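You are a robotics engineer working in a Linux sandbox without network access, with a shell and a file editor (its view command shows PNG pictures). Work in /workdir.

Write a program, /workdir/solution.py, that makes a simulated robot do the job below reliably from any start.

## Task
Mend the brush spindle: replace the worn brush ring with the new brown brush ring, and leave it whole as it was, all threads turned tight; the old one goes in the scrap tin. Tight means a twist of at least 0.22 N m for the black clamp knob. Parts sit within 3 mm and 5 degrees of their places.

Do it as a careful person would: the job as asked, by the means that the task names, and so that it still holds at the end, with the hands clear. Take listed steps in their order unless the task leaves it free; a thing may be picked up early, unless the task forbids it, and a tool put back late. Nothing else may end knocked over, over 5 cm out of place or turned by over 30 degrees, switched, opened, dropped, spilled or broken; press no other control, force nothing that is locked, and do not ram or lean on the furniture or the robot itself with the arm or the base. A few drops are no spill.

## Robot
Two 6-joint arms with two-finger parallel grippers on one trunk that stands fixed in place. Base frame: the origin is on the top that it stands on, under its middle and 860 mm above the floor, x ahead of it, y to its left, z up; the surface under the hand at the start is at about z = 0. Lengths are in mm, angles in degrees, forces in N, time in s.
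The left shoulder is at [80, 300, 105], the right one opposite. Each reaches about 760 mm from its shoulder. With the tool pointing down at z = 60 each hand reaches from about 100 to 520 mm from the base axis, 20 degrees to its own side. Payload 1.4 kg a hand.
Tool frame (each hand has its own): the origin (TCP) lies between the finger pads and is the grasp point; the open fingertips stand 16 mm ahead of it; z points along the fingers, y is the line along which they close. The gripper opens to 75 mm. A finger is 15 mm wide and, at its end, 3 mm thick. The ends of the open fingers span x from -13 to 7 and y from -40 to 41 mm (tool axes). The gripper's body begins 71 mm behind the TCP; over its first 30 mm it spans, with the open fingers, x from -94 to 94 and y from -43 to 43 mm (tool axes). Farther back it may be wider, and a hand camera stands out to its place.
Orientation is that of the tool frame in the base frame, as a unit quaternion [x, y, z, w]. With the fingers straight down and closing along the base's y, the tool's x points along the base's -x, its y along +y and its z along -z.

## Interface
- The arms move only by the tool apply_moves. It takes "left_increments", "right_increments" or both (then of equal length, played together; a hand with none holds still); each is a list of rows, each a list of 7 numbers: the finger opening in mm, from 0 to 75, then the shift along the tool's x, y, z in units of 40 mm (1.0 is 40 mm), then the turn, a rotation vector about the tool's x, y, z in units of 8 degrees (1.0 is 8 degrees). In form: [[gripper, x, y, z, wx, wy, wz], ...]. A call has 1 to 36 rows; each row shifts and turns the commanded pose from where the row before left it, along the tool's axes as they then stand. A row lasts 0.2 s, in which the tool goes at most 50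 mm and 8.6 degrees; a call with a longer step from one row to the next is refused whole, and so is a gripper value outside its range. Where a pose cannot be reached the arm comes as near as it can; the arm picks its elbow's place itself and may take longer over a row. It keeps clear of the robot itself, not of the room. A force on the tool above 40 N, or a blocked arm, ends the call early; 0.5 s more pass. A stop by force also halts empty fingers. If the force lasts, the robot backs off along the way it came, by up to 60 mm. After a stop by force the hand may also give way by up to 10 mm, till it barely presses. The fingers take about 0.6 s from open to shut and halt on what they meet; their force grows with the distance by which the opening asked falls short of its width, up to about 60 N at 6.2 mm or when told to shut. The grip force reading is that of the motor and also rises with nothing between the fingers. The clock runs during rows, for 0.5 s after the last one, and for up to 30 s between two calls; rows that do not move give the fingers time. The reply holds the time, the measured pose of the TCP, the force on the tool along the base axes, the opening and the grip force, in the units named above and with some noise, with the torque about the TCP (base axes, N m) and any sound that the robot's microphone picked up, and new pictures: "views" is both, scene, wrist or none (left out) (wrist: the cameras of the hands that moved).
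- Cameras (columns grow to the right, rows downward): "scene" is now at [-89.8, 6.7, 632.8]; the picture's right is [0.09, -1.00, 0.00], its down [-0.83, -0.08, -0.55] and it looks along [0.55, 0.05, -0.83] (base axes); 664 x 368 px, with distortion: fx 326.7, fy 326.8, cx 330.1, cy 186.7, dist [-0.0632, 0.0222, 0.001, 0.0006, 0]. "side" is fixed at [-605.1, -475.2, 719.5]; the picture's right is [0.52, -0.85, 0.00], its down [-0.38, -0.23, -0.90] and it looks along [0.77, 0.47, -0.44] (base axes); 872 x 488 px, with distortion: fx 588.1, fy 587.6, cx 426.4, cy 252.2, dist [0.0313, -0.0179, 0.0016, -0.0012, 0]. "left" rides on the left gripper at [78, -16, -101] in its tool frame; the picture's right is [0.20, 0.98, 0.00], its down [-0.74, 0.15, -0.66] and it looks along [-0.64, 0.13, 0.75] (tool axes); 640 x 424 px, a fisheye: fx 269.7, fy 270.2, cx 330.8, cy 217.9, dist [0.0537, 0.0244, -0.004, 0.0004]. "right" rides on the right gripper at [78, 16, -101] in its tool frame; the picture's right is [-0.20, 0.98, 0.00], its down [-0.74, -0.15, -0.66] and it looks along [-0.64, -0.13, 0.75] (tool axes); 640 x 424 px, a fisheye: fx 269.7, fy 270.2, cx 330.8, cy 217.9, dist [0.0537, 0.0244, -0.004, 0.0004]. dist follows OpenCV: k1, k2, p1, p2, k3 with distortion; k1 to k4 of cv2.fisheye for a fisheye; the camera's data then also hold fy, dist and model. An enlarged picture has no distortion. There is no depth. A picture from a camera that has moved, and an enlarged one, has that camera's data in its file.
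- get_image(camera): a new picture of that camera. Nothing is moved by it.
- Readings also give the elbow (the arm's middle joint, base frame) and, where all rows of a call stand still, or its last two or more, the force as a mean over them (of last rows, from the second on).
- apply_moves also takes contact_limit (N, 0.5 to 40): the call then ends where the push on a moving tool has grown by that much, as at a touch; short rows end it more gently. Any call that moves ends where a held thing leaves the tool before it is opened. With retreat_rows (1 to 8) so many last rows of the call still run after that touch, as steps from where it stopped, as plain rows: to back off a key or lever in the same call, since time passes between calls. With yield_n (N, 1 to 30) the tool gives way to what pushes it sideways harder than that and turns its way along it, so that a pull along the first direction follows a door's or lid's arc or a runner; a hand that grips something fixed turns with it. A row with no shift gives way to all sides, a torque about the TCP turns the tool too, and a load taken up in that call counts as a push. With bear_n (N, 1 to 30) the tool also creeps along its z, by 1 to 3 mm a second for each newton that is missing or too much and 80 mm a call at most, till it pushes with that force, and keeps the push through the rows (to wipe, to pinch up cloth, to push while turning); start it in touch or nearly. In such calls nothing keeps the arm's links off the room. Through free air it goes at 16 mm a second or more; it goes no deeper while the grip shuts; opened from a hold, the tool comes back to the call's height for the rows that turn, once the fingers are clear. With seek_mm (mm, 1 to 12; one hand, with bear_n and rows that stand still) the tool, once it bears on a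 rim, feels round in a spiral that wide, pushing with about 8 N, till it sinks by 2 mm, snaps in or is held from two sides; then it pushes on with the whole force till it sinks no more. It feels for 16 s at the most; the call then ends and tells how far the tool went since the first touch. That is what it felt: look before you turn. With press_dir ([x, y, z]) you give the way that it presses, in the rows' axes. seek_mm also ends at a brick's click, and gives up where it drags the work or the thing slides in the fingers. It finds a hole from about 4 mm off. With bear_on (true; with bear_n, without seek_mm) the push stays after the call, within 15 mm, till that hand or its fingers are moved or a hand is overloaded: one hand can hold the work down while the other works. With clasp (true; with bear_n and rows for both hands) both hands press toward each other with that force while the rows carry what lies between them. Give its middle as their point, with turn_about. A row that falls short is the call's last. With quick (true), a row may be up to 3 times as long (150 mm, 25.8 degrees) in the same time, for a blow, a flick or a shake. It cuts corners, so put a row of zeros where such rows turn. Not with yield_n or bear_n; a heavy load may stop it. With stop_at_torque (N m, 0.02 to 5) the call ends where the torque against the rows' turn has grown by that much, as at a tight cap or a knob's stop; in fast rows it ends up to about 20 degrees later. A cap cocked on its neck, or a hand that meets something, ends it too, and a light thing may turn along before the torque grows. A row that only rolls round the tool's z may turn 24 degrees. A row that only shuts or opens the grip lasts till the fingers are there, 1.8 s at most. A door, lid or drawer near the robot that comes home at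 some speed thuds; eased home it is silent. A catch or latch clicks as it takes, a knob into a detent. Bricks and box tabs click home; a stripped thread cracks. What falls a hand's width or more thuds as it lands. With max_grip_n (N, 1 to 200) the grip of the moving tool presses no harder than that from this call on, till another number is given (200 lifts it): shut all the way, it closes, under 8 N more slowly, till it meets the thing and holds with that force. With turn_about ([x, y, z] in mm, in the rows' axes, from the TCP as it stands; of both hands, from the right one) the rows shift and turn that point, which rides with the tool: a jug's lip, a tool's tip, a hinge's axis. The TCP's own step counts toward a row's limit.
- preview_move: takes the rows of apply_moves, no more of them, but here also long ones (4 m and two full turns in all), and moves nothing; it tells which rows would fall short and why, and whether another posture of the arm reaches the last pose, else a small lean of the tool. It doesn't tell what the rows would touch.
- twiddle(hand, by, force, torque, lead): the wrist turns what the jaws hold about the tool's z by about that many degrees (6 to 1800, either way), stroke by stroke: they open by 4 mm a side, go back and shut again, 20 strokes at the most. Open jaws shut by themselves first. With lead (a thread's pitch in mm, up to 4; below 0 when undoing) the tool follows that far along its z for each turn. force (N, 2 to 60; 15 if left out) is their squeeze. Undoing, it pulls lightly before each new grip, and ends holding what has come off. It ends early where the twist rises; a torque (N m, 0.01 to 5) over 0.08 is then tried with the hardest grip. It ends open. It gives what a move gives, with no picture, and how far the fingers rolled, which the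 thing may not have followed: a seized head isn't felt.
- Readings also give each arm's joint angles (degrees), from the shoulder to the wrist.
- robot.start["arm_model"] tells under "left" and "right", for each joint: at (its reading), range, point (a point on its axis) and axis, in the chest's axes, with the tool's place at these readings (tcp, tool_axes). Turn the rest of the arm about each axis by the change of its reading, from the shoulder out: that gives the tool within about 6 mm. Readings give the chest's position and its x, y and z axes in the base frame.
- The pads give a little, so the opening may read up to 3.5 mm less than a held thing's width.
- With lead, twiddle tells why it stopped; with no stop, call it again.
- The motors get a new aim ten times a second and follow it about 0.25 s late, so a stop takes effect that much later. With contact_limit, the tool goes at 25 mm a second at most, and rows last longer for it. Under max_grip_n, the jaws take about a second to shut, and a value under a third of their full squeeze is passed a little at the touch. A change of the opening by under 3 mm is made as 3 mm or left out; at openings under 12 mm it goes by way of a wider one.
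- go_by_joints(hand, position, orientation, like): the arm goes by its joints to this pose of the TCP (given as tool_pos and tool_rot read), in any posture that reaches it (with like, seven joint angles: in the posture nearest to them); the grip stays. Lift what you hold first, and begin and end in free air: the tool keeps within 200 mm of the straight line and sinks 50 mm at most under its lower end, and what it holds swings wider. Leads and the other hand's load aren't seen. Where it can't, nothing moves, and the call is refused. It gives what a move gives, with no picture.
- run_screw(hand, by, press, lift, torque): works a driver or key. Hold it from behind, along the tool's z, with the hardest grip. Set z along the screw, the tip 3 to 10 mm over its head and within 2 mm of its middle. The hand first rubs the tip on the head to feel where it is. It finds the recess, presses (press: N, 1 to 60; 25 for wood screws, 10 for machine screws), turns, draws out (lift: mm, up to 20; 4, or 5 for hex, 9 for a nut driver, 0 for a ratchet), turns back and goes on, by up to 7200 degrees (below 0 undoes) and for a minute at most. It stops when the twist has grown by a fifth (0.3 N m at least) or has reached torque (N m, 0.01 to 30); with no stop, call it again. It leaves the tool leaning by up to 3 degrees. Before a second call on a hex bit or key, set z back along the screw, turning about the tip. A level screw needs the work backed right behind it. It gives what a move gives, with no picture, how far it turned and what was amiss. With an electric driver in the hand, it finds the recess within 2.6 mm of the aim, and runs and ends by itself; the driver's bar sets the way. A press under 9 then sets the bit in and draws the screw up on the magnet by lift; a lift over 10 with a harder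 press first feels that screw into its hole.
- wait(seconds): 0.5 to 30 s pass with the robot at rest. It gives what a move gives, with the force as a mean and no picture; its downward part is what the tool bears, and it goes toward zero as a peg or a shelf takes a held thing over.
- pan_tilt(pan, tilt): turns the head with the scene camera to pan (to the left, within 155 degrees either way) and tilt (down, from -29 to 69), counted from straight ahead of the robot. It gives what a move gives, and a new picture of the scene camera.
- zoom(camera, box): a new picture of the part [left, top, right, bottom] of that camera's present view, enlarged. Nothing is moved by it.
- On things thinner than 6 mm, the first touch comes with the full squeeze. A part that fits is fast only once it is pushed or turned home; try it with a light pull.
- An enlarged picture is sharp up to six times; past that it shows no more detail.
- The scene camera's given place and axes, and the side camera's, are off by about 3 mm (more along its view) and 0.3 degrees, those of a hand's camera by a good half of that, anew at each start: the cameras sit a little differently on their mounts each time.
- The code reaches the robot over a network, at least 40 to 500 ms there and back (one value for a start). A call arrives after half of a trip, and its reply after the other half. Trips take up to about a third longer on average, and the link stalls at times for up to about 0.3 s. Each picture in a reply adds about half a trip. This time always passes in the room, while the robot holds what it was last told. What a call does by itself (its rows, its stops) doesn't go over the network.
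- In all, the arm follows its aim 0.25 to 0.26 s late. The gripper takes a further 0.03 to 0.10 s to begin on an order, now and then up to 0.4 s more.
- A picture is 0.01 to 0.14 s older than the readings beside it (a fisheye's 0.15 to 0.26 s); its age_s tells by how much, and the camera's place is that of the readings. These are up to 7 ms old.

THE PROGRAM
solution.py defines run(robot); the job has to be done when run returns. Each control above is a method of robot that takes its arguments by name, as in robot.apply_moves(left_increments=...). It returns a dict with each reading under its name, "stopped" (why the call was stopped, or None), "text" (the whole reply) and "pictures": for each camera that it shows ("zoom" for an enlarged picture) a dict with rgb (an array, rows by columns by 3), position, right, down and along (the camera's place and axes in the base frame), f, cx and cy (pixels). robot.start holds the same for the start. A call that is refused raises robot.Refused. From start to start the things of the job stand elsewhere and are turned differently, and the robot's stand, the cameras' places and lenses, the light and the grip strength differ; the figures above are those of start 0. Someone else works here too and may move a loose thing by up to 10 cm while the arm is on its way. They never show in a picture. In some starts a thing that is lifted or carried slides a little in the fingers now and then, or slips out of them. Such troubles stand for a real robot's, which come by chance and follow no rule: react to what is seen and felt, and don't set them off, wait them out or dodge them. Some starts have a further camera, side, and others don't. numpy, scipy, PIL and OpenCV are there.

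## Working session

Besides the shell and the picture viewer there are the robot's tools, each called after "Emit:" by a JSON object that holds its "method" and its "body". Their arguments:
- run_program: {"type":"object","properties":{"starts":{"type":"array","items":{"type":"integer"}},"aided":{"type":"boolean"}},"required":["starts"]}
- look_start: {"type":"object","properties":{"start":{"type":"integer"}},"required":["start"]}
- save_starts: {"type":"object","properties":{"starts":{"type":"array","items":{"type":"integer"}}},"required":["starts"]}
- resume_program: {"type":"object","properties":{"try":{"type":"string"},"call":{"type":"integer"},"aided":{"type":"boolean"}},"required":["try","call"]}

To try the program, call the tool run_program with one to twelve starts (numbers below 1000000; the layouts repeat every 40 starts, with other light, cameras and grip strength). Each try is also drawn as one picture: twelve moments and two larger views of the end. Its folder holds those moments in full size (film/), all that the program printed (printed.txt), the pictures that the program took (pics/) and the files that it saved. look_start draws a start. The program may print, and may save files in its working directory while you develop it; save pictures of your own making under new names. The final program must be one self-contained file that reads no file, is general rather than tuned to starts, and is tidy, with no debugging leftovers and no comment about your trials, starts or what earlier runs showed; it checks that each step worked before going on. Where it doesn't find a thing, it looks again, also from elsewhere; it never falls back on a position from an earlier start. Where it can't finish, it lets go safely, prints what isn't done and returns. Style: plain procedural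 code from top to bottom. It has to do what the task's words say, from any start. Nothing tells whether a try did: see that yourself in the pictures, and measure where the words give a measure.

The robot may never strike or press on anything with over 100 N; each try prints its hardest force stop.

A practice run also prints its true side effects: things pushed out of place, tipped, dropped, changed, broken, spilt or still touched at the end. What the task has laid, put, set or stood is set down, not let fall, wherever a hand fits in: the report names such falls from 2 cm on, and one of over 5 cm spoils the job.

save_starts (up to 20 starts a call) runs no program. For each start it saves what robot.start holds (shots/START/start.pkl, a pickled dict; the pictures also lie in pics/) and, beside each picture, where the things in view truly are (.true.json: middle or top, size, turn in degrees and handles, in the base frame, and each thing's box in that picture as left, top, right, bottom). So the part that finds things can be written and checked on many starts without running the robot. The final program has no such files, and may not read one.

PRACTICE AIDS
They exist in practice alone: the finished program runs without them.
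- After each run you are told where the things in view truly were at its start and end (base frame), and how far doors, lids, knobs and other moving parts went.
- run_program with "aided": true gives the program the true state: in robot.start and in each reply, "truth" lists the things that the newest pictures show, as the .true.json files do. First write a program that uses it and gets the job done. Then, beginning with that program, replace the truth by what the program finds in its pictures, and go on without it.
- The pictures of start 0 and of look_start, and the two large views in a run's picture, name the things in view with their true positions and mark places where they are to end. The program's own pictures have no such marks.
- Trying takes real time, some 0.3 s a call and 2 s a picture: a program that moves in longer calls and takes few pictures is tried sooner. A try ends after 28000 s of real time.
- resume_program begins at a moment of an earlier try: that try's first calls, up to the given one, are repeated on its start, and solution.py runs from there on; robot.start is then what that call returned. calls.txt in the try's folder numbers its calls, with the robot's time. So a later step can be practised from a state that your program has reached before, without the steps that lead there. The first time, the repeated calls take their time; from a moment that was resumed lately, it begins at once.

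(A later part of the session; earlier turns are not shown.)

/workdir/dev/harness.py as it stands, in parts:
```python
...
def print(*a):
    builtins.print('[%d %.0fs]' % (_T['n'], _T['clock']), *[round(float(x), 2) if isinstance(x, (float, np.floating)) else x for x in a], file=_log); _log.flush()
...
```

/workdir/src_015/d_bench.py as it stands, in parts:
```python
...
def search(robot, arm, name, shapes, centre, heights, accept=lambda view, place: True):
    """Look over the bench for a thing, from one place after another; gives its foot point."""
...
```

```bash
cd /workdir; cat src/e_job.py src/f_knob.py src/g_run.py
```

```text
# ---------------------------------------------------------------- picking up and setting down

TRIES = 5
GUARD = 15.0
STEEPEST = 52.0


def holding(arm):
    return arm["load"] is not None and -6 < opening(arm) - arm["load"]["width"] < 3


def rise(robot, arm):
    """Go straight up until the fingers and what they hold are above the spindle."""
    pos, rot = hand_pose(arm)
    lowest = load_point(arm)[2] if arm["load"] else pos[2] - 17
    if lowest < HIGH - 4:
        high = pos + (HIGH - lowest) * UP, rot
        if move(robot, arm, high, bound=True, step=15) > 5:
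            move(robot, arm, high, step=15)


def let_go(robot, arm):
    part, arm["load"] = arm["load"], None
    set_grip(robot, arm, part["width"] + 20)
    part["in_hand"] = plain_grip(part, part["tilt"])


def fit_load(view, part):
    """Foot point and axis of the gripped part in the tool's axes, and how well that fits. It may have slid and swung."""
    pos, rot = view["tool_pos"], view["tool_rot"]
    foot_point, axis = pos + rot @ part["in_hand"][0], rot @ part["in_hand"][1]
    axes, pivot = facing(axis, rot[:, 0]), foot_point + (part["hold"] + 4) * axis
    leans = [turn(angle * rot[:, 1]) for angle in (0, -5, 5, -10, 10, -16, 16, -23, 23)]
    poses = [(pivot + lean @ (foot_point - pivot), lean @ axis) for lean in leans]
    shifts = shift_grid(axes.T, (7.5, 1.5, 7.5), 1.5)
    point, direction, support = close_fit({**view, "load": None}, part["shapes"], poses, shifts, free((2, 1, 2), (1, 3, 0), axes), 16)
    DEBUG("    load", (point - foot_point) @ axes, "lean", np.degrees(np.cross(axis, direction)) @ axes, "support", support, "w", view["opening"])
    return (point - pos) @ rot, direction @ rot, support


def check_load(robot, arm):
    """See how the part lies in the fingers now; tells whether it is still there."""
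    if holding(arm):
        part = arm["load"]
        foot_point, axis, support = fit_load(close_up(robot, arm, part["shapes"][0], load_point(arm), 9), part)
        if support > SURE:
            part["in_hand"] = foot_point, axis
    return holding(arm)


def above(part):
    """The lift at which the open fingers are clear of the part and of its neighbours on the bench."""
    return max(part["height"] + 12 - part["hold"], 42 - part["hold"]) * UP


def see_part(robot, arm, part, guess):
    """The place of the part if it is near the guess, or None."""
    place, support, view = inspect(robot, arm, part["shapes"], guess)
    return place if support > SURE and abs(place[2] - guess[2]) < 5 and right_colour(view, part, place) else None


def grasp(robot, arm, part, guess, swing):
    """Come down on the part at about this place and grip it; tells whether that worked."""
    DEBUG("  grasp", part["name"], guess, swing)
    move(robot, arm, part["width"] + 20, hand_for(arm, part, guess * FLAT + (HIGH - part["hold"]) * UP, swing))
    near = hand_for(arm, part, guess + above(part), swing)
    if near[0][2] < hand_pose(arm)[0][2] and move(robot, arm, near, step=12, contact_limit=GUARD) > 10:
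        return False
    snapshot(robot, arm)
    place = see_part(robot, arm, part, guess)
    if place is None or not steer(robot, arm, *[hand_for(arm, part, place + lift * UP, swing) for lift in (10, 4, 0)]):
        return False
    pos, rot = hand_pose(arm)
    arm["load"], part["place"], part["in_hand"] = part, place, ((place - pos) @ rot * [1, 0, 1], UP @ rot)
    set_grip(robot, arm, 0)
    if not holding(arm):
        let_go(robot, arm)
    return arm["load"] is not None


def touch_down(robot, arm, lowest, give):
    """Lower the load in short steps until it has fallen `give` mm behind or is at the height `lowest`; gives its height."""
    start = height = load_point(arm)[2]
    sent = 0.0
    while height > lowest and sent - (start - height) < give and holding(arm) and nudge(robot, arm, -3 * UP):
        sent, height = sent + 3, load_point(arm)[2]
    behind = sent - (start - height)
    DEBUG("    touch", load_point(arm), "behind", behind, "F", arm["reply"][arm["hand"] + "_contact_force"])
    return height, behind


def release(robot, arm, bench, behind, group, guess):
    """Ease the push, open the fingers, and book the part in this group if it is then seen near the guess."""
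    part = arm["load"]
    nudge(robot, arm, max(behind - 1.5, 0) * UP)
    let_go(robot, arm)
    pos, rot = hand_pose(arm)
    move(robot, arm, (pos + above(part), rot), step=12)
    snapshot(robot, arm)
    place = see_part(robot, arm, part, guess)
    if place is not None:
        book(bench, part, group, place)


def set_down(robot, arm, bench, spots):
    """Stand the load on the first of these spots that proves free."""
    part = arm["load"]
    for spot in spots:
        swing = best_swing(robot, arm, bench, part, spot)
        DEBUG("  set down", part["name"], spot, swing)
        if swing is None:
            continue
        move(robot, arm, hand_for(arm, part, spot * FLAT + HIGH * UP, swing))
        clear = holding(arm) and move(robot, arm, hand_for(arm, part, spot * FLAT + 55 * UP, swing), step=20) < 10
        if not check_load(robot, arm):
            return
        if grip_tilt(part) > STEEPEST:
            part["in_hand"] = part["in_hand"][0], plain_grip(part, STEEPEST)[1]
        if clear and move(robot, arm, hand_for(arm, part, spot * FLAT + 13 * UP, swing), step=8, contact_limit=GUARD) < 7:
            height, behind = touch_down(robot, arm, -5, 3)
            if holding(arm) and height < 9:
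                return release(robot, arm, bench, behind, "loose", load_point(arm) * FLAT + 2 * UP)
        if not holding(arm):
            return
        rise(robot, arm)


def clear_hand(robot, arm):
    """Open fingers that have lost their load, and go up."""
    if arm["load"] and not holding(arm):
        DEBUG("  LOST", arm["load"]["name"])
        let_go(robot, arm)
    rise(robot, arm)


def locate(robot, arm, bench, part):
    """Find a part that isn't where it was thought to be: on the spindle, or anywhere on the bench."""
    look_from(robot, arm, look_pose(arm, bench["stand"], 40, 225, 27))
    for lift in (0, 6) if "knob" in part["name"] else (0,):
        place = see_part(robot, arm, part, free_seat(bench) + lift * UP)
        if place is not None:
            return book(bench, part, "stack", place)

    def accept(view, place):
        return right_colour(view, part, place) and all(np.linalg.norm(place - other["place"]) > 15 for other in bench["loose"])

    book(bench, part, "loose", search(robot, arm, part["name"], part["shapes"], part["place"], [2.0, 12.0], accept))


def end_try(robot, arm, bench, part):
    """Whatever has happened, end with an empty hand high up and with the part in a known place."""
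    clear_hand(robot, arm)
    for _ in range(2):
        if arm["load"]:
            set_down(robot, arm, bench, find_spots(robot, arm, bench, part))
            clear_hand(robot, arm)
    if arm["load"]:
        raise RuntimeError(f"there is no room to set the {part['name']} down")
    if not among(bench["stack"] + bench["loose"], part):
        locate(robot, arm, bench, part)


def pick_up(robot, arm, bench, part):
    """Take the part from the spindle or the bench and lift it high; tells whether it is in the hand.

    Where the hand has no room at the part's own tilt, it comes more from above.
    """
    threaded = among(bench["stack"], part)
    if threaded:
        find_stand(robot, arm, bench)
    book(bench, part, None, free_seat(bench) - part["height"] * UP if threaded else None)
    for tilt in (part["tilt"],) if threaded else (part["tilt"], 25, 12, 0):
        part["in_hand"] = plain_grip(part, tilt)
        swing = best_swing(robot, arm, bench, part, part["place"])
        if swing is not None:
            break
    if not grasp(robot, arm, part, part["place"], swing or 0):
        return False
    if threaded:
        return draw_off(robot, arm, bench)
    rise(robot, arm)
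    return holding(arm)


def draw_off(robot, arm, bench):
    """Slide the gripped part up and off the spindle."""
    pos, rot = hand_pose(arm)
    high = pos + (HIGH - load_point(arm)[2]) * UP, rot
    miss = move(robot, arm, high, bound=True, step=6, contact_limit=GUARD)
    DEBUG("    drawn", miss, "F", arm["reply"][arm["hand"] + "_contact_force"])
    if miss > 8 and holding(arm) and load_point(arm)[2] < TIP + 3:
        release(robot, arm, bench, touch_down(robot, arm, free_seat(bench)[2] - 3, 4)[1], "stack", free_seat(bench))
    return holding(arm)


# ---------------------------------------------------------------- onto the spindle

# Aims for the bore, ahead of the spindle's tip and beside it. The camera tells least about the way ahead.
PROBES = [(-0.5, 0), (-0.5, 0), (-2.5, 0), (1.5, 0), (-1.5, 1.5), (-1.5, -1.5)]


def hover(robot, arm, bench, swing, probe):
    """Bring the load's bore right over the spindle's tip; gives the aim, or None if the load is lost or askew."""
    part, shape = arm["load"], stack_shape(bench["stack"])
    move(robot, arm, hand_for(arm, part, bench["stand"] + HIGH * UP, swing), step=15)
    snapshot(robot, arm)
    if not check_load(robot, arm) or askew(part):
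        return None
    view = close_up(robot, arm, shape, bench["stand"], 6)
    axes = facing(UP, bench["stand"] - view["pos"])
    _, _, stand, _ = best_fit([view], [shape], [(bench["stand"], UP)], shift_grid(axes.T[1:2], [3], 0.5), 1.0)
    stand, _, support = refine([view], shape, stand, free((0.1, 2, 0), axes=axes))
    DEBUG("    hover", (stand - bench["stand"]) @ axes, support)
    if support > SURE:
        bench["stand"] = stand
    aim = bench["stand"] + axes[:, :2] @ probe
    steer(robot, arm, *[hand_for(arm, part, aim + (TIP + lift) * UP, swing) for lift in (12, 7, 3)], within=0.6)
    return aim if holding(arm) else None


def slide_on(robot, arm, bench):
    """Lower the load over the spindle down to its seat and leave it there."""
    part, seat = arm["load"], free_seat(bench)[2]
    for number, probe in enumerate(PROBES):
        if number % 3 == 0:
            find_stand(robot, arm, bench)
        if hover(robot, arm, bench, best_swing(robot, arm, bench, part, free_seat(bench)) or 0, probe) is None:
            return
        height, behind = touch_down(robot, arm, SHANK, 7)
        if height <= SHANK:
            if height > seat + 9:
                nudge(robot, arm, (seat + 7 - height) * UP, step=6, contact_limit=GUARD)
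            height, behind = touch_down(robot, arm, seat - 6, 4)
        if holding(arm) and height < min(seat + 8, SHANK + 1):
            return release(robot, arm, bench, behind, "stack", free_seat(bench))
        if not (holding(arm) and draw_off(robot, arm, bench)):
            return


def put_on(robot, arm, bench, part):
    for _ in range(TRIES):
        if pick_up(robot, arm, bench, part) and not askew(part):
            slide_on(robot, arm, bench)
        end_try(robot, arm, bench, part)
        if among(bench["stack"], part):
            return
    raise RuntimeError(f"the {part['name']} can't be put on the spindle")


def put_aside(robot, arm, bench, part, take=pick_up):
    for _ in range(TRIES):
        spots = find_spots(robot, arm, bench, part)
        if take(robot, arm, bench, part):
            set_down(robot, arm, bench, spots)
        end_try(robot, arm, bench, part)
        if among(bench["loose"], part):
            return
    raise RuntimeError(f"the {part['name']} can't be taken off")


def scrap(robot, arm, bench, part):
    for _ in range(TRIES):
        if pick_up(robot, arm, bench, part):
            set_down(robot, arm, bench, [find_tin(robot, arm, bench)])
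        end_try(robot, arm, bench, part)
        if among(bench["loose"], part) and np.abs(part["place"] - find_tin(robot, arm, bench)).max() < 35:
            return
    raise RuntimeError(f"the {part['name']} can't be put in the tin")


# ---------------------------------------------------------------- the knob

PITCH, STROKE = 1.25, 56.0
TWIST = 0.33


def sweep(arm, knob, start, end, pitch=0.0):
    """Poses that take the hand round the knob from one swing to the other, following this pitch."""
    swings = np.linspace(start, end, 2 + int(abs(end - start) / 8.01))[1:]
    return [hand_for(arm, knob, knob["place"] + pitch * (swing - start) / 360 * UP, swing) for swing in swings]


def swing_of(arm, place):
    across = hand_pose(arm)[1][:, 1]
    return np.degrees(np.arctan2(-across[0], across[1])) - azimuth_to(arm, place)


def turn_knob(robot, arm, knob, end, **options):
    """Turn the gripped knob to this swing; tells whether it went all the way."""
    start = swing_of(arm, knob["place"])
    move(robot, arm, 0, *sweep(arm, knob, start, end, PITCH), bound=True, still=0, **options)
    turned = swing_of(arm, knob["place"]) - start
    knob["place"] = knob["place"] + PITCH * turned / 360 * UP
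    DEBUG("    stroke", turned, knob["place"][2], "off", load_point(arm) - knob["place"], "w", opening(arm), "F", arm["reply"][arm["hand"] + "_contact_force"], "M", arm["reply"][arm["hand"] + "_moment"][2])
    return not arm["reply"]["stopped"]


def regrip(robot, arm, knob, swing):
    """Open, go back round the knob to this swing, and grip it again."""
    way = sweep(arm, knob, swing_of(arm, knob["place"]), swing)
    play_rows(robot, arm, [knob["width"] + 12, *[reading_for(arm, *pose) for pose in way], 0], still=0)
    return holding(arm)


def comes_off(robot, arm):
    """Pull lightly; tells whether the load follows."""
    before = load_point(arm)[2]
    nudge(robot, arm, 6 * UP)
    followed = load_point(arm)[2] - before > 3
    DEBUG("    pull", load_point(arm)[2] - before)
    if not followed:
        nudge(robot, arm, -6 * UP)
    return followed


def grasp_knob(robot, arm, bench, knob):
    """Find the knob on the spindle anew and grip it from the middle of the stroke."""
    for _ in range(3):
        find_stand(robot, arm, bench)
        knob["place"] = bench["stand"] + knob["place"][2] * UP
        if grasp(robot, arm, knob, knob["place"], 0):
            knob["place"], knob["in_hand"] = bench["stand"] + knob["place"][2] * UP, plain_grip(knob, knob["tilt"])
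            return True
        rise(robot, arm)
    book(bench, knob, None)
    return False


def leave_knob(robot, arm):
    let_go(robot, arm)
    rise(robot, arm)


def unscrew(robot, arm, bench, knob):
    """Turn the knob off the spindle and lift it high; tells whether it is in the hand."""
    if not among(bench["stack"], knob):
        return pick_up(robot, arm, bench, knob)
    for _ in range(8):
        if not grasp_knob(robot, arm, bench, knob):
            return False
        for stroke in range(6):
            if stroke and not regrip(robot, arm, knob, -STROKE):
                break
            went = turn_knob(robot, arm, knob, STROKE)
            if holding(arm) and knob["place"][2] > TIP - 5.5 and comes_off(robot, arm):
                book(bench, knob, None)
                rise(robot, arm)
                return holding(arm)
            if not went:
                break
        leave_knob(robot, arm)
    raise RuntimeError("the clamp knob doesn't come off")


def start_thread(robot, arm, bench):
    """Set the held knob on the spindle's tip and turn it until the thread has it; tells whether that worked."""
    knob = arm["load"]
    for number, probe in enumerate(PROBES):
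        if number % 3 == 0:
            find_stand(robot, arm, bench)
        aim = hover(robot, arm, bench, STROKE, 0.7 * np.array(probe))
        if aim is None:
            return False
        height, behind = touch_down(robot, arm, TIP - 8, 3)
        knob["place"] = aim + (height - behind) * UP
        turn_knob(robot, arm, knob, -STROKE, stop_at_torque=TWIST / 2)
        nudge(robot, arm, behind * UP)
        if holding(arm) and not comes_off(robot, arm):
            book(bench, knob, "stack", load_point(arm))
            return True
        rise(robot, arm)
        if not holding(arm):
            return False
    return False


def run_down(robot, arm, bench, knob):
    """Turn the knob down its thread until the twist stops two strokes in a row; tells whether it is seated then."""
    stops = 0
    for _ in range(10):
        if not grasp_knob(robot, arm, bench, knob):
            return False
        for stroke in range(6):
            if stroke and not regrip(robot, arm, knob, STROKE):
                break
            stops = 0 if turn_knob(robot, arm, knob, -STROKE, stop_at_torque=TWIST) else stops + 1
            if stops:
                break
        leave_knob(robot, arm)
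        if stops == 2:
            return knob["place"][2] + knob["height"] < free_seat(bench)[2] + 2.5
    return False


def screw_on(robot, arm, bench, knob):
    for _ in range(TRIES):
        if unscrew(robot, arm, bench, knob) and not askew(knob) and start_thread(robot, arm, bench):
            leave_knob(robot, arm)
            if run_down(robot, arm, bench, knob):
                return
        end_try(robot, arm, bench, knob)
    raise RuntimeError("the clamp knob can't be screwed tight")


# ---------------------------------------------------------------- the job

def take_turn(robot, arms, hand):
    """Send the other arm out of the way; gives the arm that is to work."""
    for arm in arms.values():
        rest = polar_pose(arm, *REST)
        if arm["hand"] != hand and arm["map"] and np.linalg.norm(hand_pose(arm)[0] - rest[0]) > 20:
            rise(robot, arm)
            move(robot, arm, rest)
    return arms.get(hand)


def give_up(robot, arm, bench):
    """Leave what the hand still holds on a free spot, or else on whatever is below it."""
    if holding(arm) and not among(bench["stack"], arm["load"]):
        with suppress(RuntimeError):
            set_down(robot, arm, bench, find_spots(robot, arm, bench, arm["load"]))
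    if holding(arm):
        move(robot, arm, hand_for(arm, arm["load"], load_point(arm)))
        touch_down(robot, arm, -5, 4)
    if arm["load"]:
        let_go(robot, arm)


def mend(robot, arms, bench, undone):
    worn, new = new_part("worn ring", [BRUSH], 32, 22, 50, "left"), new_part("brown ring", [BRUSH], 32, 22, 50, "right")
    between = [new_part("lower spacer", [SPACER], 26, 3, 44, "right"), new_part("black ring", [BRUSH], 32, 22, 33, "right"),
               new_part("upper spacer", [SPACER], 26, 3, 30, "right"), new_part("felt ring", [FELT], 32, 22, 30, "right"),
               new_part("washer", [WASHER], 36, 2, 25, "left")]
    knob = new_part("clamp knob", KNOBS, 36, 4, 12, "left")
    bench["stack"] = [worn, *between, knob]

    arm = take_turn(robot, arms, worn["hand"])
    survey(robot, arm, bench)
    keep_room(robot, arm, bench, worn, find_tin(robot, arm, bench) + 4 * UP)
    arm = take_turn(robot, arms, new["hand"])
    survey(robot, arm, bench)
    book(bench, new, "loose", search(robot, arm, new["name"], new["shapes"], (bench["stand"] + polar_pose(arm, *REST)[0]) / 2, [2.0],
                                     lambda view, place: right_colour(view, new, place)))
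    keep_room(robot, arm, bench, new, new["place"])
    keep_room(robot, arm, bench, between[0], find_spots(robot, arm, bench, between[0])[0])
    STAGE("found", arms, bench, [worn, new, between, knob])

    knob["place"] = free_seat(bench) - knob["height"] * UP
    put_aside(robot, take_turn(robot, arms, knob["hand"]), bench, knob, unscrew)
    for part in reversed(between):
        STAGE("off " + part["name"], arms, bench, [worn, new, between, knob])
        put_aside(robot, take_turn(robot, arms, part["hand"]), bench, part)
    STAGE("scrap", arms, bench, [worn, new, between, knob])
    scrap(robot, take_turn(robot, arms, worn["hand"]), bench, worn)
    bench["kept"] = {}
    undone.pop(0)

    for part in [new, *between]:
        STAGE("on " + part["name"], arms, bench, [worn, new, between, knob])
        put_on(robot, take_turn(robot, arms, part["hand"]), bench, part)
    undone.pop(0)

    STAGE("knob", arms, bench, [worn, new, between, knob])
    screw_on(robot, take_turn(robot, arms, knob["hand"]), bench, knob)
    STAGE("done", arms, bench, [worn, new, between, knob])
    undone.pop(0)


def run(robot):
    arms = {hand: new_arm(robot.start, hand) for hand in ("left", "right")}
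    bench = {"stand": None, "tin": None, "stack": [], "loose": [], "kept": {}}
    undone = ["worn ring in the scrap tin", "brown ring and the other parts on the spindle", "clamp knob tight"]
    try:
        mend(robot, arms, bench, undone)
        print("Done: the brown ring is on the spindle, the knob is tight and the worn ring is in the scrap tin.")
    except (RuntimeError, robot.Refused) as trouble:
        print(f"Stopped: {trouble}. Not done: {'; '.join(undone)}.")
        for arm in arms.values():
            give_up(robot, arm, bench)
    take_turn(robot, arms, None)
```

```bash
cd /workdir; cat dev/dbg.py dev/harness.py dev/ed.py dev/sum.sh; ls runs; ls runs/015_start5
```

```text
def DEBUG(*a): print(*a)
def KEEP(view): pass
def STAGE(*a): pass


# ---- development harness
import builtins, pickle, time, traceback, os
np.set_printoptions(precision=2, suppress=True, linewidth=220)
_T0 = time.time()
_log = open('log.txt', 'w')
_T = {'clock': 0, 'n': 0, 'truth': {}}
def print(*a):
    builtins.print('[%d %.0fs]' % (_T['n'], _T['clock']), *[round(float(x), 2) if isinstance(x, (float, np.floating)) else x for x in a], file=_log); _log.flush()
def strip(o):
    if isinstance(o, dict): return {k: strip(v) for k, v in o.items() if not isinstance(k, tuple)}
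    if isinstance(o, list): return [strip(v) for v in o]
    if isinstance(o, tuple): return tuple(strip(v) for v in o)
    return o
def save(name, o): pickle.dump(strip(o), open(name + '.pkl', 'wb'))
class Spy:
    def __init__(s, r): s.r = r; s.start = r.start; s.Refused = r.Refused; s.f = open('trace.txt', 'w')
    def __getattr__(s, name):
        def call(**kw):
            _T['n'] += 1
            t0 = time.time(); r = getattr(s.r, name)(**kw); wall = time.time() - t0; _T['wall'] = _T.get('wall', {}); _T['wall'][name] = _T['wall'].get(name, 0) + wall
            _T['clock'] = r.get('clock', _T['clock'])
            for t in r.get('truth') or []:
                if 'centre' in t: _T['truth'][t['name'], t['centre'][2] if 'spacer' in t['name'] else 0] = (t['centre'], t.get('yaw'), t.get('tilt'), _T['n'])
            h = kw.get('hand') or ('left' if 'left_increments' in kw else 'right')
            if h + '_tool_pos' in r:
                extra = [l for l in r['text'].split('\n') if not l.startswith(('left_', 'right_', 'chest', 'clock', 'head', 'left joints', 'right joints'))]
                builtins.print(_T['n'], name, h, {k: (v if 'incre' not in k else len(v)) for k, v in kw.items()}, 't', r['clock'], 'wall %.1f' % wall, r[h + '_tool_pos'], 'F', r[h + '_contact_force'], 'M', r[h + '_moment'], 'w', r[h + '_gripper_width'], r[h + '_grip_force'], 'q', r[h + '_joint angles'], extra, file=s.f); s.f.flush()
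            _T['last'] = r
            return r
        return call
def truth(robot, cam, *names):
    r = robot.get_image(camera=cam)
    for t in r.get('truth') or []:
        if any(n in t['name'] for n in names): print('   TRUTH', t['name'], t.get('centre'), 'yaw', t.get('yaw'), 'tilt', t.get('tilt'))
    return r
_main = globals().get('run')
def run(robot):
    try: (globals().get('experiment') or _main)(Spy(robot))
    except Exception: print(traceback.format_exc()); raise
    finally: print('wall', {k: round(v) for k, v in _T['wall'].items()}, 'cpu', time.process_time(), 'rss', __import__('resource').getrusage(0).ru_maxrss // 1000)
def load(path): return pickle.load(open('/workdir/runs/' + path + '.pkl', 'rb'))
def sidepic(robot, name, centre, half=60, cam='side'):
    c = robot.start0[cam] if hasattr(robot, 'start0') and False else robot.get_image(camera=cam)['pictures'][cam]
    loc = (np.array(centre) - c['position']) @ picture_axes(c); u = lens_pixels({k: c[k] for k in ('f', 'cx', 'cy')}, loc); r = half * c['f'] / loc[2]
    z = robot.zoom(camera=cam, box=[int(u[0] - 1.7 * r), int(u[1] - r), int(u[0] + 1.7 * r), int(u[1] + r)])
    cv2.imwrite(name + '.png', z['pictures']['zoom']['rgb'][..., ::-1])
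    for t in z.get('truth') or []:
        if 'centre' in t and any(k in t['name'] for k in ('clamp', 'stand')): print('   TRUTH', name, t['name'], t['centre'], t.get('yaw'), t.get('tilt'))
def STAGE(name, arms, bench, parts):
    print('=== STAGE', name, 'real', round(time.time() - _T0))
    save('state_%04d' % _T['n'], (arms, bench, parts))
_K = {'n': 0}
def KEEP(view):
    _K['n'] += 1
    if view['lens'].get('model') != 'fisheye' or _K['n'] > 0:
        v = {k: x for k, x in view.items() if not isinstance(k, tuple) and k not in ('rgb', 'marks', 'pixels', 'rays')}
        v['jpg'] = cv2.imencode('.jpg', view['rgb'], [cv2.IMWRITE_JPEG_QUALITY, 97])[1]
        v['truth'] = [(t['name'], t['centre'], t.get('yaw'), t.get('tilt')) for t in _T['last'].get('truth') or [] if 'centre' in t and any(k in t['name'] for k in ('ring', 'clamp', 'stand', 'spacer', 'tin'))]
        _K.setdefault('f', open('views.pkl', 'wb')) if 'f' not in _K else 0
        pickle.dump((_T['n'], v), _K['f']); _K['f'].flush()
def sub(path, old, new, count=1):
    path='/workdir/src/'+path
    s=open(path).read()
    if old not in s: print('MISSING', path, old[:60]); return
    open(path,'w').write(s.replace(old,new,count))
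def put(path, name, text):
    """replace top-level function `name` by text"""
    import re
    path='/workdir/src/'+path
    s=open(path).read(); a=s.index('\ndef %s('%name)+1
    m=re.search(r'\n\n\n(?=\S)', s[a:]); b=a+m.start()+1 if m else len(s)
    open(path,'w').write(s[:a]+text.strip('\n')+'\n'+s[b:] if text.strip() else s[:a]+s[b+2:])
#!/bin/bash
for d in /workdir/runs/$1_start*; do echo "--- ${d##*/}: $(grep STAGE $d/log.txt | tail -1 | cut -c1-60)"; grep -E "Stopped|STOPPED|LOST|Trace|Error|wall" $d/log.txt | grep -v "torque grew" | sed 's/; the commanded.*//' | cut -c1-170; done
003_start0
004_start0
005_start0
005_start5
006_start11
007_start11
008_start11
009_start11
010_start11
011_start11
012_start1
012_start2
012_start3
012_start4
013_start3
013_start5
013_start6
013_start7
013_start8
013_start9
014_start11
015_start12
015_start13
015_start14
015_start15
015_start16
015_start5
015_start6
015_start8
calls.txt
film
film.png
log.txt
pics
printed.txt
solution.py
state_0088.pkl
state_0235.pkl
state_0271.pkl
state_0307.pkl
state_0343.pkl
state_0379.pkl
state_0415.pkl
state_0450.pkl
state_0507.pkl
state_0569.pkl
state_0613.pkl
state_0654.pkl
state_0713.pkl
state_0751.pkl
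state_0883.pkl
trace.txt
views.pkl
```

```bash
cd /workdir; python3 - <<'E'
import re,glob,numpy as np,collections
rows=collections.defaultdict(list)
for f in sorted(glob.glob('runs/01[345]_*/log.txt')):
    name='brown ring(search)'; L=open(f).read().split('\n')
    for i,l in enumerate(L):
        m=re.search(r'(grasp|set down) (\w+ \w+|washer)',l)
        if m: name=m.group(2)
        m=re.search(r'colour \[(.*?)\] \[(.*?)\] (\w+)',l)
        if m:
            rim=np.array(m.group(1).split(),float); neck=np.array(m.group(2).split(),float)
            rows[name].append((f.split('/')[1],rim,neck,m.group(3)))
for k,v in rows.items():
    print('==',k,len(v))
    by=collections.defaultdict(list)
    for r in v: by[r[0]].append(r)
    for run,rs in by.items():
        print('  ',run,' | '.join('%s g=%.2f rg=%.2f rb=%.2f %s'%(np.round(r[1]).astype(int),r[1][1]/r[2][1],(r[1][0]+3)/(r[1][1]+3),(r[1][0]+3)/(r[1][2]+3),r[3][:2]) for r in rs[:5]))
E
```

```text
== brown ring(search) 14
   013_start3 [60 29 18] g=0.14 rg=1.94 rb=3.04 br
   013_start5 [40 20 13] g=0.12 rg=1.86 rb=2.67 br
   013_start6 [78 44 30] g=0.21 rg=1.73 rb=2.45 br
   013_start7 [44 21 12] g=0.11 rg=1.92 rb=3.05 br
   013_start8 [51 25 14] g=0.13 rg=1.95 rb=3.23 br
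   013_start9 [52 24 14] g=0.13 rg=2.04 rb=3.32 br
   015_start12 [43 18 11] g=0.11 rg=2.13 rb=3.37 br
   015_start13 [79 46 32] g=0.22 rg=1.66 rb=2.35 br
   015_start14 [41 18 10] g=0.10 rg=2.15 rb=3.52 br
   015_start15 [80 46 33] g=0.21 rg=1.70 rb=2.34 br
   015_start16 [60 28 18] g=0.16 rg=2.01 rb=3.04 br
   015_start5 [36 18 12] g=0.11 rg=1.85 rb=2.67 br
   015_start6 [74 41 28] g=0.20 rg=1.73 rb=2.48 br
   015_start8 [55 27 15] g=0.14 rg=1.92 rb=3.16 br
== felt ring 50
   013_start3 [230 225 210] g=1.22 rg=1.02 rb=1.09 fe | [214 210 196] g=1.12 rg=1.02 rb=1.09 fe | [218 214 201] g=1.08 rg=1.02 rb=1.08 fe | [213 208 194] g=1.17 rg=1.02 rb=1.10 fe
   013_start5 [168 164 152] g=1.31 rg=1.02 rb=1.11 fe | [190 186 173] g=1.44 rg=1.02 rb=1.10 fe
   013_start6 [229 223 200] g=1.26 rg=1.03 rb=1.14 fe | [211 206 184] g=1.38 rg=1.03 rb=1.14 fe
   013_start7 [170 174 160] g=1.31 rg=0.98 rb=1.06 fe | [194 198 182] g=1.31 rg=0.98 rb=1.07 fe | [187 192 177] g=1.22 rg=0.98 rb=1.06 fe | [185 190 175] g=1.25 rg=0.98 rb=1.06 fe
   013_start8 [190 188 168] g=1.32 rg=1.01 rb=1.12 fe | [195 193 174] g=1.25 rg=1.01 rb=1.11 fe
   013_start9 [217 205 180] g=1.29 rg=1.06 rb=1.20 fe | [204 192 169] g=1.44 rg=1.06 rb=1.20 fe | [198 188 166] g=1.35 rg=1.06 rb=1.19 fe | [230 217 191] g=1.26 rg=1.06 rb=1.20 fe
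   015_start12 [172 162 143] g=1.24 rg=1.06 rb=1.20 fe | [168 157 138] g=1.33 rg=1.06 rb=1.21 fe | [167 158 139] g=1.19 rg=1.06 rb=1.20 fe | [178 167 148] g=1.19 rg=1.06 rb=1.20 fe
   015_start13 [230 229 209] g=1.27 rg=1.01 rb=1.10 fe | [211 209 191] g=1.61 rg=1.01 rb=1.11 fe | [234 233 216] g=1.42 rg=1.01 rb=1.09 fe | [217 215 197] g=1.24 rg=1.01 rb=1.10 fe
   015_start14 [178 165 146] g=1.19 rg=1.08 rb=1.21 fe | [170 157 140] g=1.27 rg=1.08 rb=1.21 fe | [183 169 151] g=1.23 rg=1.08 rb=1.21 fe | [181 168 149] g=1.14 rg=1.08 rb=1.21 fe
   015_start15 [205 198 179] g=1.23 rg=1.03 rb=1.14 fe | [187 181 163] g=1.29 rg=1.03 rb=1.14 fe | [217 212 193] g=1.15 rg=1.03 rb=1.12 fe | [230 223 201] g=1.17 rg=1.03 rb=1.14 fe
   015_start16 [188 173 151] g=1.40 rg=1.09 rb=1.24 fe | [194 178 156] g=1.47 rg=1.08 rb=1.24 fe | [219 202 178] g=1.33 rg=1.08 rb=1.23 fe | [201 185 162] g=1.37 rg=1.08 rb=1.24 fe
   015_start5 [190 186 172] g=1.31 rg=1.02 rb=1.10 fe | [180 176 163] g=1.51 rg=1.02 rb=1.10 fe | [183 179 166] g=1.30 rg=1.02 rb=1.10 fe | [194 190 176] g=1.31 rg=1.02 rb=1.10 fe
   015_start6 [219 212 189] g=1.25 rg=1.03 rb=1.16 fe | [215 209 188] g=1.73 rg=1.03 rb=1.14 fe | [223 217 196] g=1.40 rg=1.03 rb=1.14 fe | [204 198 175] g=1.22 rg=1.03 rb=1.16 fe
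   015_start8 [185 182 162] g=1.32 rg=1.01 rb=1.14 fe | [186 183 163] g=1.25 rg=1.02 rb=1.14 fe | [200 197 177] g=1.22 rg=1.01 rb=1.13 fe | [180 178 159] g=1.21 rg=1.01 rb=1.13 fe
== black ring 52
   013_start3 [26 26 27] g=0.16 rg=1.01 rb=0.99 bl | [7 7 7] g=0.04 rg=1.01 rb=0.99 bl | [10 10 10] g=0.06 rg=1.02 rb=1.01 bl | [29 29 30] g=0.16 rg=1.00 rb=0.98 bl
   013_start5 [14 14 15] g=0.11 rg=1.00 rb=0.93 bl | [14 14 15] g=0.10 rg=0.99 rb=0.92 bl
   013_start6 [25 23 22] g=0.14 rg=1.05 rb=1.10 bl | [25 24 23] g=0.13 rg=1.03 rb=1.06 bl
   013_start7 [12 13 14] g=0.09 rg=0.93 rb=0.89 bl | [5 6 6] g=0.04 rg=0.94 rb=0.90 bl | [7 7 8] g=0.04 rg=0.94 rb=0.89 bl | [11 12 13] g=0.10 rg=0.93 rb=0.88 bl
   013_start8 [17 16 15] g=0.12 rg=1.02 rb=1.07 bl | [6 6 6] g=0.04 rg=1.00 rb=1.04 bl
   013_start9 [19 17 16] g=0.13 rg=1.08 rb=1.13 bl | [7 6 6] g=0.05 rg=1.07 rb=1.12 bl | [6 5 5] g=0.04 rg=1.09 rb=1.14 bl | [19 17 17] g=0.13 rg=1.08 rb=1.12 bl
   015_start12 [12 11 10] g=0.08 rg=1.11 rb=1.13 bl | [7 6 6] g=0.04 rg=1.12 rb=1.15 bl | [9 7 7] g=0.04 rg=1.14 rb=1.15 bl | [11 10 10] g=0.09 rg=1.09 rb=1.11 bl
   015_start13 [24 24 23] g=0.14 rg=0.99 rb=1.03 bl | [25 25 24] g=0.13 rg=1.00 rb=1.04 bl | [21 21 21] g=0.12 rg=0.99 rb=0.99 bl | [17 17 17] g=0.10 rg=1.01 rb=1.02 bl | [22 21 21] g=0.14 rg=1.01 rb=1.04 bl
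   015_start14 [14 13 13] g=0.09 rg=1.06 rb=1.08 bl | [9 8 8] g=0.05 rg=1.08 rb=1.08 bl | [10  9  9] g=0.05 rg=1.09 rb=1.07 bl | [13 12 12] g=0.10 rg=1.06 rb=1.09 bl
   015_start15 [21 21 20] g=0.14 rg=1.03 rb=1.06 bl | [27 26 25] g=0.16 rg=1.03 rb=1.06 bl | [24 23 22] g=0.15 rg=1.03 rb=1.05 bl | [24 23 22] g=0.16 rg=1.03 rb=1.06 bl
   015_start16 [14 12 12] g=0.10 rg=1.13 rb=1.18 bl | [17 15 15] g=0.10 rg=1.13 rb=1.16 bl | [21 18 18] g=0.10 rg=1.11 rb=1.13 bl | [11  9  9] g=0.07 rg=1.16 rb=1.17 bl | [11  9  9] g=0.10 rg=1.15 rb=1.16 bl
   015_start5 [14 14 16] g=0.11 rg=0.99 rb=0.92 bl | [11 12 12] g=0.09 rg=0.99 rb=0.94 bl | [ 9  9 10] g=0.08 rg=1.01 rb=0.94 bl | [14 14 15] g=0.12 rg=1.01 rb=0.93 bl
   015_start6 [21 20 19] g=0.12 rg=1.06 rb=1.11 bl | [21 20 19] g=0.11 rg=1.03 rb=1.07 bl | [23 22 21] g=0.12 rg=1.05 rb=1.07 bl | [23 22 21] g=0.15 rg=1.05 rb=1.10 bl
   015_start8 [18 17 16] g=0.12 rg=1.01 rb=1.07 bl | [11 11 10] g=0.06 rg=1.02 rb=1.07 bl | [13 13 12] g=0.07 rg=1.01 rb=1.05 bl | [22 21 20] g=0.15 rg=1.02 rb=1.06 bl
== worn ring 26
   013_start3 [30 26 21] g=0.30 rg=1.16 rb=1.38 bl | [25 23 20] g=0.15 rg=1.08 rb=1.18 bl
   013_start7 [54 56 56] g=0.68 rg=0.96 rb=0.96 fe | [36 38 39] g=0.33 rg=0.96 rb=0.94 bl
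   013_start8 [46 45 43] g=0.49 rg=1.03 rb=1.06 bl | [37 36 34] g=0.23 rg=1.04 rb=1.08 bl
   013_start9 [53 46 39] g=0.52 rg=1.14 rb=1.33 bl | [34 29 26] g=0.22 rg=1.13 rb=1.27 bl
   015_start12 [69 59 53] g=0.84 rg=1.16 rb=1.30 fe | [48 41 37] g=0.32 rg=1.16 rb=1.27 bl
   015_start13 [53 52 52] g=0.50 rg=1.01 rb=1.01 bl | [43 42 42] g=0.30 rg=1.02 rb=1.03 bl
   015_start14 [60 57 56] g=0.72 rg=1.04 rb=1.07 fe | [46 45 43] g=0.42 rg=1.03 rb=1.06 bl | [56 54 53] g=0.71 rg=1.04 rb=1.06 fe | [30 29 28] g=0.24 rg=1.05 rb=1.05 bl
   015_start15 [31 27 22] g=0.33 rg=1.15 rb=1.38 bl | [36 33 29] g=0.21 rg=1.10 rb=1.22 bl
   015_start16 [53 43 37] g=0.62 rg=1.21 rb=1.39 bl | [48 39 34] g=0.32 rg=1.21 rb=1.37 bl
   015_start5 [50 45 42] g=0.55 rg=1.09 rb=1.16 bl | [35 32 31] g=0.27 rg=1.08 rb=1.11 bl
   015_start6 [74 63 53] g=0.52 rg=1.16 rb=1.37 bl | [47 40 35] g=0.26 rg=1.15 rb=1.32 bl
   015_start8 [47 46 44] g=0.49 rg=1.03 rb=1.06 bl | [40 38 37] g=0.25 rg=1.04 rb=1.08 bl
== brown ring 30
   013_start3 [31 12  6] g=0.07 rg=2.22 rb=3.70 br | [50 36 31] g=0.30 rg=1.37 rb=1.55 bl | [70 42 31] g=0.26 rg=1.62 rb=2.11 br
   013_start7 [33 15  9] g=0.11 rg=1.95 rb=3.06 br | [34 23 19] g=0.19 rg=1.43 rb=1.68 bl | [41 24 17] g=0.16 rg=1.63 rb=2.17 br
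   013_start8 [29 11  5] g=0.07 rg=2.25 rb=3.76 br | [38 26 21] g=0.22 rg=1.43 rb=1.74 bl | [54 32 22] g=0.21 rg=1.65 rb=2.30 br
   013_start9 [28 10  5] g=0.08 rg=2.35 rb=3.95 br | [36 21 17] g=0.21 rg=1.59 rb=1.96 br
   015_start12 [31 13  8] g=0.10 rg=2.15 rb=3.23 br | [32 20 17] g=0.18 rg=1.50 rb=1.72 br
   015_start13 [38 17 10] g=0.10 rg=2.06 rb=3.14 br | [44 26 20] g=0.20 rg=1.62 rb=2.06 br
   015_start14 [29 13  8] g=0.10 rg=2.04 rb=2.93 br | [38 26 22] g=0.23 rg=1.42 rb=1.62 bl | [46 24 17] g=0.16 rg=1.82 rb=2.53 br
   015_start15 [32 12  6] g=0.08 rg=2.31 rb=3.88 br | [43 30 26] g=0.27 rg=1.36 rb=1.56 bl | [69 40 29] g=0.24 rg=1.66 rb=2.27 br
   015_start16 [44 17  8] g=0.11 rg=2.36 rb=4.15 br | [36 19 15] g=0.19 rg=1.77 rb=2.23 br
   015_start5 [27 12  7] g=0.08 rg=2.10 rb=3.17 br | [34 21 19] g=0.21 rg=1.51 rb=1.68 br
   015_start6 [42 18 10] g=0.12 rg=2.11 rb=3.54 br | [44 26 21] g=0.26 rg=1.60 rb=2.00 br
   015_start8 [29 12  6] g=0.08 rg=2.17 rb=3.46 br | [37 25 21] g=0.23 rg=1.41 rb=1.69 bl | [51 28 19] g=0.20 rg=1.71 rb=2.41 br
```

```bash
cd /workdir; python3 - <<'E'
import re,glob,numpy as np,collections
rows=collections.defaultdict(list)
for f in sorted(glob.glob('runs/01[345]_*/log.txt')):
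    name='brown ring(search)'; L=open(f).read().split('\n')
    for i,l in enumerate(L):
        m=re.search(r'(grasp|set down) (\w+ \w+|washer)',l)
        if m: name=m.group(2)
        m=re.search(r'colour \[(.*?)\] \[(.*?)\] (\w+)',l)
        if m:
            rim=np.array(m.group(1).split(),float); neck=np.array(m.group(2).split(),float)
            r=(rim+3)/(neck+3)
            rows[name].append((r[0]/r[1], r[0]/r[2], r[1], neck.max()))
for k,v in rows.items():
    v=np.array(v); print(k,len(v),'min',v.min(0).round(2),'max',v.max(0).round(2))
E
grep -h "likely\|inspect" runs/015_start5/log.txt | head -40
```

```text
brown ring(search) 14 min [1.4900e+00 1.4200e+00 1.2000e-01 1.9159e+02] max [1.730e+00 1.900e+00 2.300e-01 2.488e+02]
felt ring 50 min [  0.8    0.58   1.08 142.27] max [  0.92   0.85   1.71 225.08]
black ring 52 min [7.9000e-01 5.0000e-01 6.0000e-02 1.3161e+02] max [9.8000e-01 7.7000e-01 1.7000e-01 2.2721e+02]
worn ring 26 min [ 0.87  0.72  0.17 84.62] max [  1.04   1.05   0.85 186.07]
brown ring 30 min [1.1300e+00 9.1000e-01 9.0000e-02 1.2817e+02] max [  1.89   2.23   0.32 209.92]
[16 18s]     likely [296. 124.   0.] 0.57
[16 18s]     likely [248. 252.  -6.] 0.34
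[16 18s]     likely [224. 164.   0.] 0.25
[19 30s]     inspect [296. 124.   0.] -> [296.57 125.13   0.55] support 0.47
[36 46s]     likely [337.9  276.94   0.  ] 0.75
[36 46s]     likely [316.9  276.94   0.  ] 0.63
[36 46s]     likely [535.9   84.94   0.  ] 0.46
[37 46s]     inspect [337.9  276.94   0.  ] -> [336.37 274.67   2.75] support 0.65
[40 50s]     inspect [336.37 274.67   0.  ] -> [340.16 276.39  -1.27] support 0.68
[58 70s]     likely [292. 124.   0.] 0.5
[58 70s]     likely [308. 136.  -6.] 0.25
[58 70s]     likely [ 220. -176.   -6.] 0.25
[61 83s]     inspect [292. 124.   0.] -> [294.49 125.54   1.17] support 0.44
[78 102s]     likely [ 284.19 -154.43    2.  ] 0.73
[78 102s]     likely [338.19 226.57   2.  ] 0.34
[78 102s]     likely [398.19 142.57   2.  ] 0.34
[79 102s]     inspect [ 284.19 -154.43    2.  ] -> [ 282.05 -153.33    5.61] support 0.65
[99 115s]     inspect [294.24 125.06   0.  ] -> [294.41 124.95  -0.  ] support 0.48
[102 118s]     inspect [294.41 124.95 150.  ] -> [293.84 125.23 150.72] support 0.72
[123 174s]     inspect [294.41 124.95  -0.  ] -> [294.51 124.96  -0.  ] support 0.47
[126 176s]     inspect [294.51 124.96 152.83] -> [293.92 126.02 153.83] support 0.67
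[160 242s]     inspect [294.51 124.96  -0.  ] -> [294.03 124.98  -0.  ] support 0.47
[163 245s]     inspect [294.03 124.98 155.95] -> [293.82 125.19 154.96] support 0.66
[196 310s]     inspect [294.03 124.98  -0.  ] -> [293.87 124.74  -0.  ] support 0.46
[199 312s]     inspect [293.87 124.74 157.07] -> [293.61 125.21 157.3 ] support 0.61
[234 368s]     inspect [414.62 170.2    2.  ] -> [415.28 170.17  -0.3 ] support 0.73
[245 377s]     inspect [293.87 124.74  -0.  ] -> [293.91 124.96  -0.  ] support 0.47
[249 379s]     inspect [293.91 124.96 141.  ] -> [294.94 124.43 139.94] support 0.72
[270 403s]     inspect [183.5  102.01   2.  ] -> [183.73 101.65  -0.29] support 0.77
[282 416s]     inspect [293.91 124.96  -0.  ] -> [294.1  124.43  -0.  ] support 0.59
[287 420s]     inspect [294.1  124.43 110.  ] -> [294.85 123.95 109.59] support 0.65
[306 443s]     inspect [349.12 -75.27   2.  ] -> [348.01 -75.95   4.33] support 0.67
[317 453s]     inspect [294.1  124.43  -0.  ] -> [293.79 124.05   0.  ] support 0.54
[322 458s]     inspect [293.79 124.05  98.  ] -> [293.99 124.74  97.98] support 0.58
[342 483s]     inspect [266.55 -44.97   2.  ] -> [264.9  -45.95   4.65] support 0.74
[353 492s]     inspect [293.79 124.05   0.  ] -> [293.2  124.04   0.  ] support 0.61
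[358 498s]     inspect [293.2  124.04  67.  ] -> [293.53 124.49  68.33] support 0.66
[378 524s]     inspect [214.27 -81.07   2.  ] -> [213.58 -82.2    5.33] support 0.75
[389 534s]     inspect [293.2  124.04   0.  ] -> [294.22 125.62   0.  ] support 0.47
[394 540s]     inspect [294.22 125.62  55.  ] -> [293.97 125.55  55.31] support 0.64
```

```bash
cd /workdir; for d in runs/015_*; do echo "$d hover: $(grep -h ' hover ' $d/log.txt | awk '{printf "%s ", $NF}')"; done; for d in runs/015_*; do echo "$d touch: $(grep -h ' touch ' $d/log.txt | sed -E 's/.*touch \[ *[-0-9.]+ +[-0-9.]+ +([-0-9.]+) *\] behind ([-0-9.]+).*/\1:\2/' | tr '\n' ' ')"; done; for d in runs/015_*; do echo "$d load: $(grep -h ' load ' $d/log.txt | sed -E 's/.*support ([-0-9.]+).*/\1/' | tr '\n' ' ')"; done
```

```text
runs/015_start12 hover: 0.7 0.56 0.56 0.56 0.53 0.51 0.39 
runs/015_start13 hover: 0.7 0.56 0.57 0.53 0.51 0.47 0.21 
runs/015_start14 hover: 0.7 0.59 0.5 0.66 0.59 0.6 0.55 
runs/015_start15 hover: 0.67 0.64 0.47 0.65 0.52 0.55 0.48 
runs/015_start16 hover: 0.71 0.65 0.67 0.58 0.57 0.5 0.4 
runs/015_start5 hover: 0.62 0.62 0.46 0.4 0.61 0.32 0.34 0.51 0.47 
runs/015_start6 hover: 0.66 0.65 0.61 0.64 0.52 0.5 0.52 0.3 
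runs/015_start8 hover: 0.65 0.6 0.54 0.61 0.58 0.58 0.49 
runs/015_start12 touch: 0.76:4.41 0.44:5.72 3.7:5.73 4.5:3.84 0.55:3.65 4.86:4.15 4.39:5.78 141.66:0.56 24.32:6.3 140.09:0.16 55.31:5.27 141.43:-0.6 67.98:4.09 142.3:3.19 98.41:6.37 140.61:-2.27 109.97:5.88 140.74:0.18 140.61:5.87 159.49:3.45 
runs/015_start13 touch: 1.32:4.62 -0.62:5.2 3.02:3.53 3.4:4.35 0.63:4.92 4.45:3.15 4.67:3.69 142.59:2.03 23.33:6.6 141.53:3.85 54.13:5.5 142.19:1.56 66.39:6.0 142.89:1.55 97.46:5.47 142.15:-1.31 109.33:4.67 142.03:0.7 140.47:4.44 159.27:3.4 
runs/015_start14 touch: 1.3:3.58 -0.41:4.96 3.73:3.66 3.71:5.89 0.32:3.06 4.92:4.08 4.28:5.47 142.02:0.87 24.1:4.35 141.81:1.11 55.23:6.21 142.1:-1.38 67.21:5.63 142.8:-2.59 100.09:4.12 141.31:-0.26 109.47:4.72 142.71:1.93 140.99:4.28 159.05:3.44 
runs/015_start15 touch: 1.71:3.74 0.5:5.41 3.54:4.78 3.92:5.06 0.66:4.48 4.56:4.53 5.08:4.57 141.27:2.43 23.77:5.22 139.6:1.11 54.47:5.4 142.81:-1.19 67.1:5.44 142.8:-1.13 97.91:5.17 140.66:-0.53 110.83:6.0 141.01:-0.23 140.49:5.48 158.84:5.94 
runs/015_start16 touch: 1.67:4.33 -0.08:4.12 4.04:3.78 4.29:6.04 0.35:5.15 4.58:3.32 4.76:5.39 140.23:2.3 24.:4.65 142.93:2.29 55.05:5.83 142.68:-1.13 66.54:5.15 142.53:-0.15 97.9:6.27 140.89:-0.76 109.79:4.43 142.16:1.38 140.58:4.42 159.11:5.88 
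runs/015_start5 touch: 1.14:4.61 0.8:5.54 3.82:4.08 3.93:3.84 5.23:4.88 4.73:4.13 4.98:4.62 158.2:8.05 142.89:5.6 24.09:4.59 142.55:5.3 54.39:5.09 142.37:-1.31 66.6:6.58 141.04:-3.41 97.72:5.08 158.54:9.73 141.12:-2.57 109.44:6.9 141.36:0.57 140.35:4.99 158.72:3.17 
runs/015_start6 touch: 1.68:3.58 0.26:5.03 3.68:3.85 4.48:3.05 -0.03:5.13 4.74:3.28 5.42:4.56 140.58:-0.67 23.32:6.66 140.93:-1.03 54.88:5.03 150.26:7.02 140.01:-0.71 67.32:4.43 142.75:1.27 98.3:6.96 142.21:-1.56 109.93:6.63 142.55:1.75 140.67:4.12 157.72:4.14 
runs/015_start8 touch: 2.09:3.85 1.94:3.21 -0.75:4.24 3.58:4.66 -0.5:4.98 3.83:5.49 4.79:3.8 142.9:2.14 23.15:6.48 140.84:-0.52 54.18:4.7 141.76:0.04 66.52:4.03 142.94:2.32 97.19:5.65 141.27:0.58 109.27:6.97 140.75:1.17 140.61:5.86 159.46:4.45 
runs/015_start12 load: 0.67 0.8 0.64 0.77 0.69 0.82 0.64 0.61 0.77 0.69 0.83 0.59 0.73 0.62 
runs/015_start13 load: 0.6 0.77 0.65 0.75 0.72 0.85 0.67 0.63 0.8 0.7 0.82 0.6 0.81 0.59 
runs/015_start14 load: 0.68 0.79 0.66 0.78 0.73 0.79 0.67 0.63 0.79 0.7 0.83 0.63 0.77 0.66 
runs/015_start15 load: 0.66 0.79 0.66 0.88 0.75 0.82 0.69 0.67 0.8 0.79 0.86 0.65 0.8 0.6 
runs/015_start16 load: 0.57 0.76 0.66 0.86 0.72 0.88 0.6 0.68 0.8 0.71 0.82 0.62 0.79 0.65 
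runs/015_start5 load: 0.62 0.79 0.65 0.86 0.69 0.85 0.62 0.61 0.64 0.8 0.72 0.82 0.61 0.62 0.74 0.62 
runs/015_start6 load: 0.57 0.77 0.67 0.87 0.71 0.83 0.67 0.63 0.78 0.72 0.72 0.82 0.62 0.81 0.55 
runs/015_start8 load: 0.58 0.82 0.6 0.84 0.75 0.83 0.68 0.67 0.8 0.75 0.81 0.64 0.81 0.63 
```

```bash
cd /workdir; grep -n -B8 -A14 "LOST" runs/015_start14/log.txt | cut -c1-200; grep -l LOST runs/*/log.txt; nproc; free -g
```

```text
151-[416 672s] === STAGE scrap real 1929
152-[420 677s]     inspect [289.77  76.56   0.  ] -> [289.42  76.75   0.  ] support 0.66
153-[421 677s]   grasp worn ring [289.42  76.75  24.  ] 0
154-[425 686s]     inspect [289.42  76.75  24.  ] -> [289.55  76.59  24.11] support 0.68
155-[425 686s]     colour [59.93 57.37 55.96] [89.42 79.14 66.  ] felt
156-[430 694s]     steer 5 [-0.61 -0.7   0.45]
157-[432 698s]   STOPPED stopped in row 6 (left hand): the held thing left the tool; the commanded pose is now the measured one
158-[432 698s]     drawn 131.23 F [-0.2, 0.6, 0.0]
159:[432 698s]   LOST worn ring
160-[437 704s]     inspect [289.42  76.75  24.  ] -> [289.87  76.15  23.77] support 0.68
161-[437 704s]     colour [46.13 44.8  43.14] [126.86 106.92  84.23] black
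162-[440 706s]     inspect [289.42  76.75   0.  ] -> [289.76  76.27  -0.  ] support 0.59
163-[441 706s]   grasp worn ring [289.76  76.27  24.  ] 0
164-[445 714s]     inspect [289.76  76.27  24.  ] -> [289.88  76.06  24.12] support 0.68
165-[445 714s]     colour [56.18 53.66 52.58] [85.69 75.79 63.41] felt
166-[449 721s]     steer 4 [0.25 0.33 0.43]
167-[451 730s]     drawn 4.33 F [0.3, 0.5, -1.7]
168-[454 733s]     inspect [338.14 225.11  -0.  ] -> [338.27 225.01  -1.93] support 0.55
169-[455 733s]   set down worn ring [338.27 225.01  -0.  ] 0
170-[458 738s]     load [-0.28 -1.25  0.69] lean [-0.27  0.59  0.  ] support 0.67 w 29.8
171-[463 746s]     touch [343.75 224.39   4.28] behind 5.47 F [-0.1, -0.2, 1.7]
172-[468 750s]     inspect [343.75 224.39   2.  ] -> [342.95 225.09   4.06] support 0.69
173-[468 750s]     colour [30.17 28.73 28.48] [137.87 119.2   97.55] black
runs/012_start3/log.txt
runs/015_start14/log.txt
2
               total        used        free      shared  buff/cache   available
Mem:               3           0           3           0           0           3
Swap:              0           0           0
```

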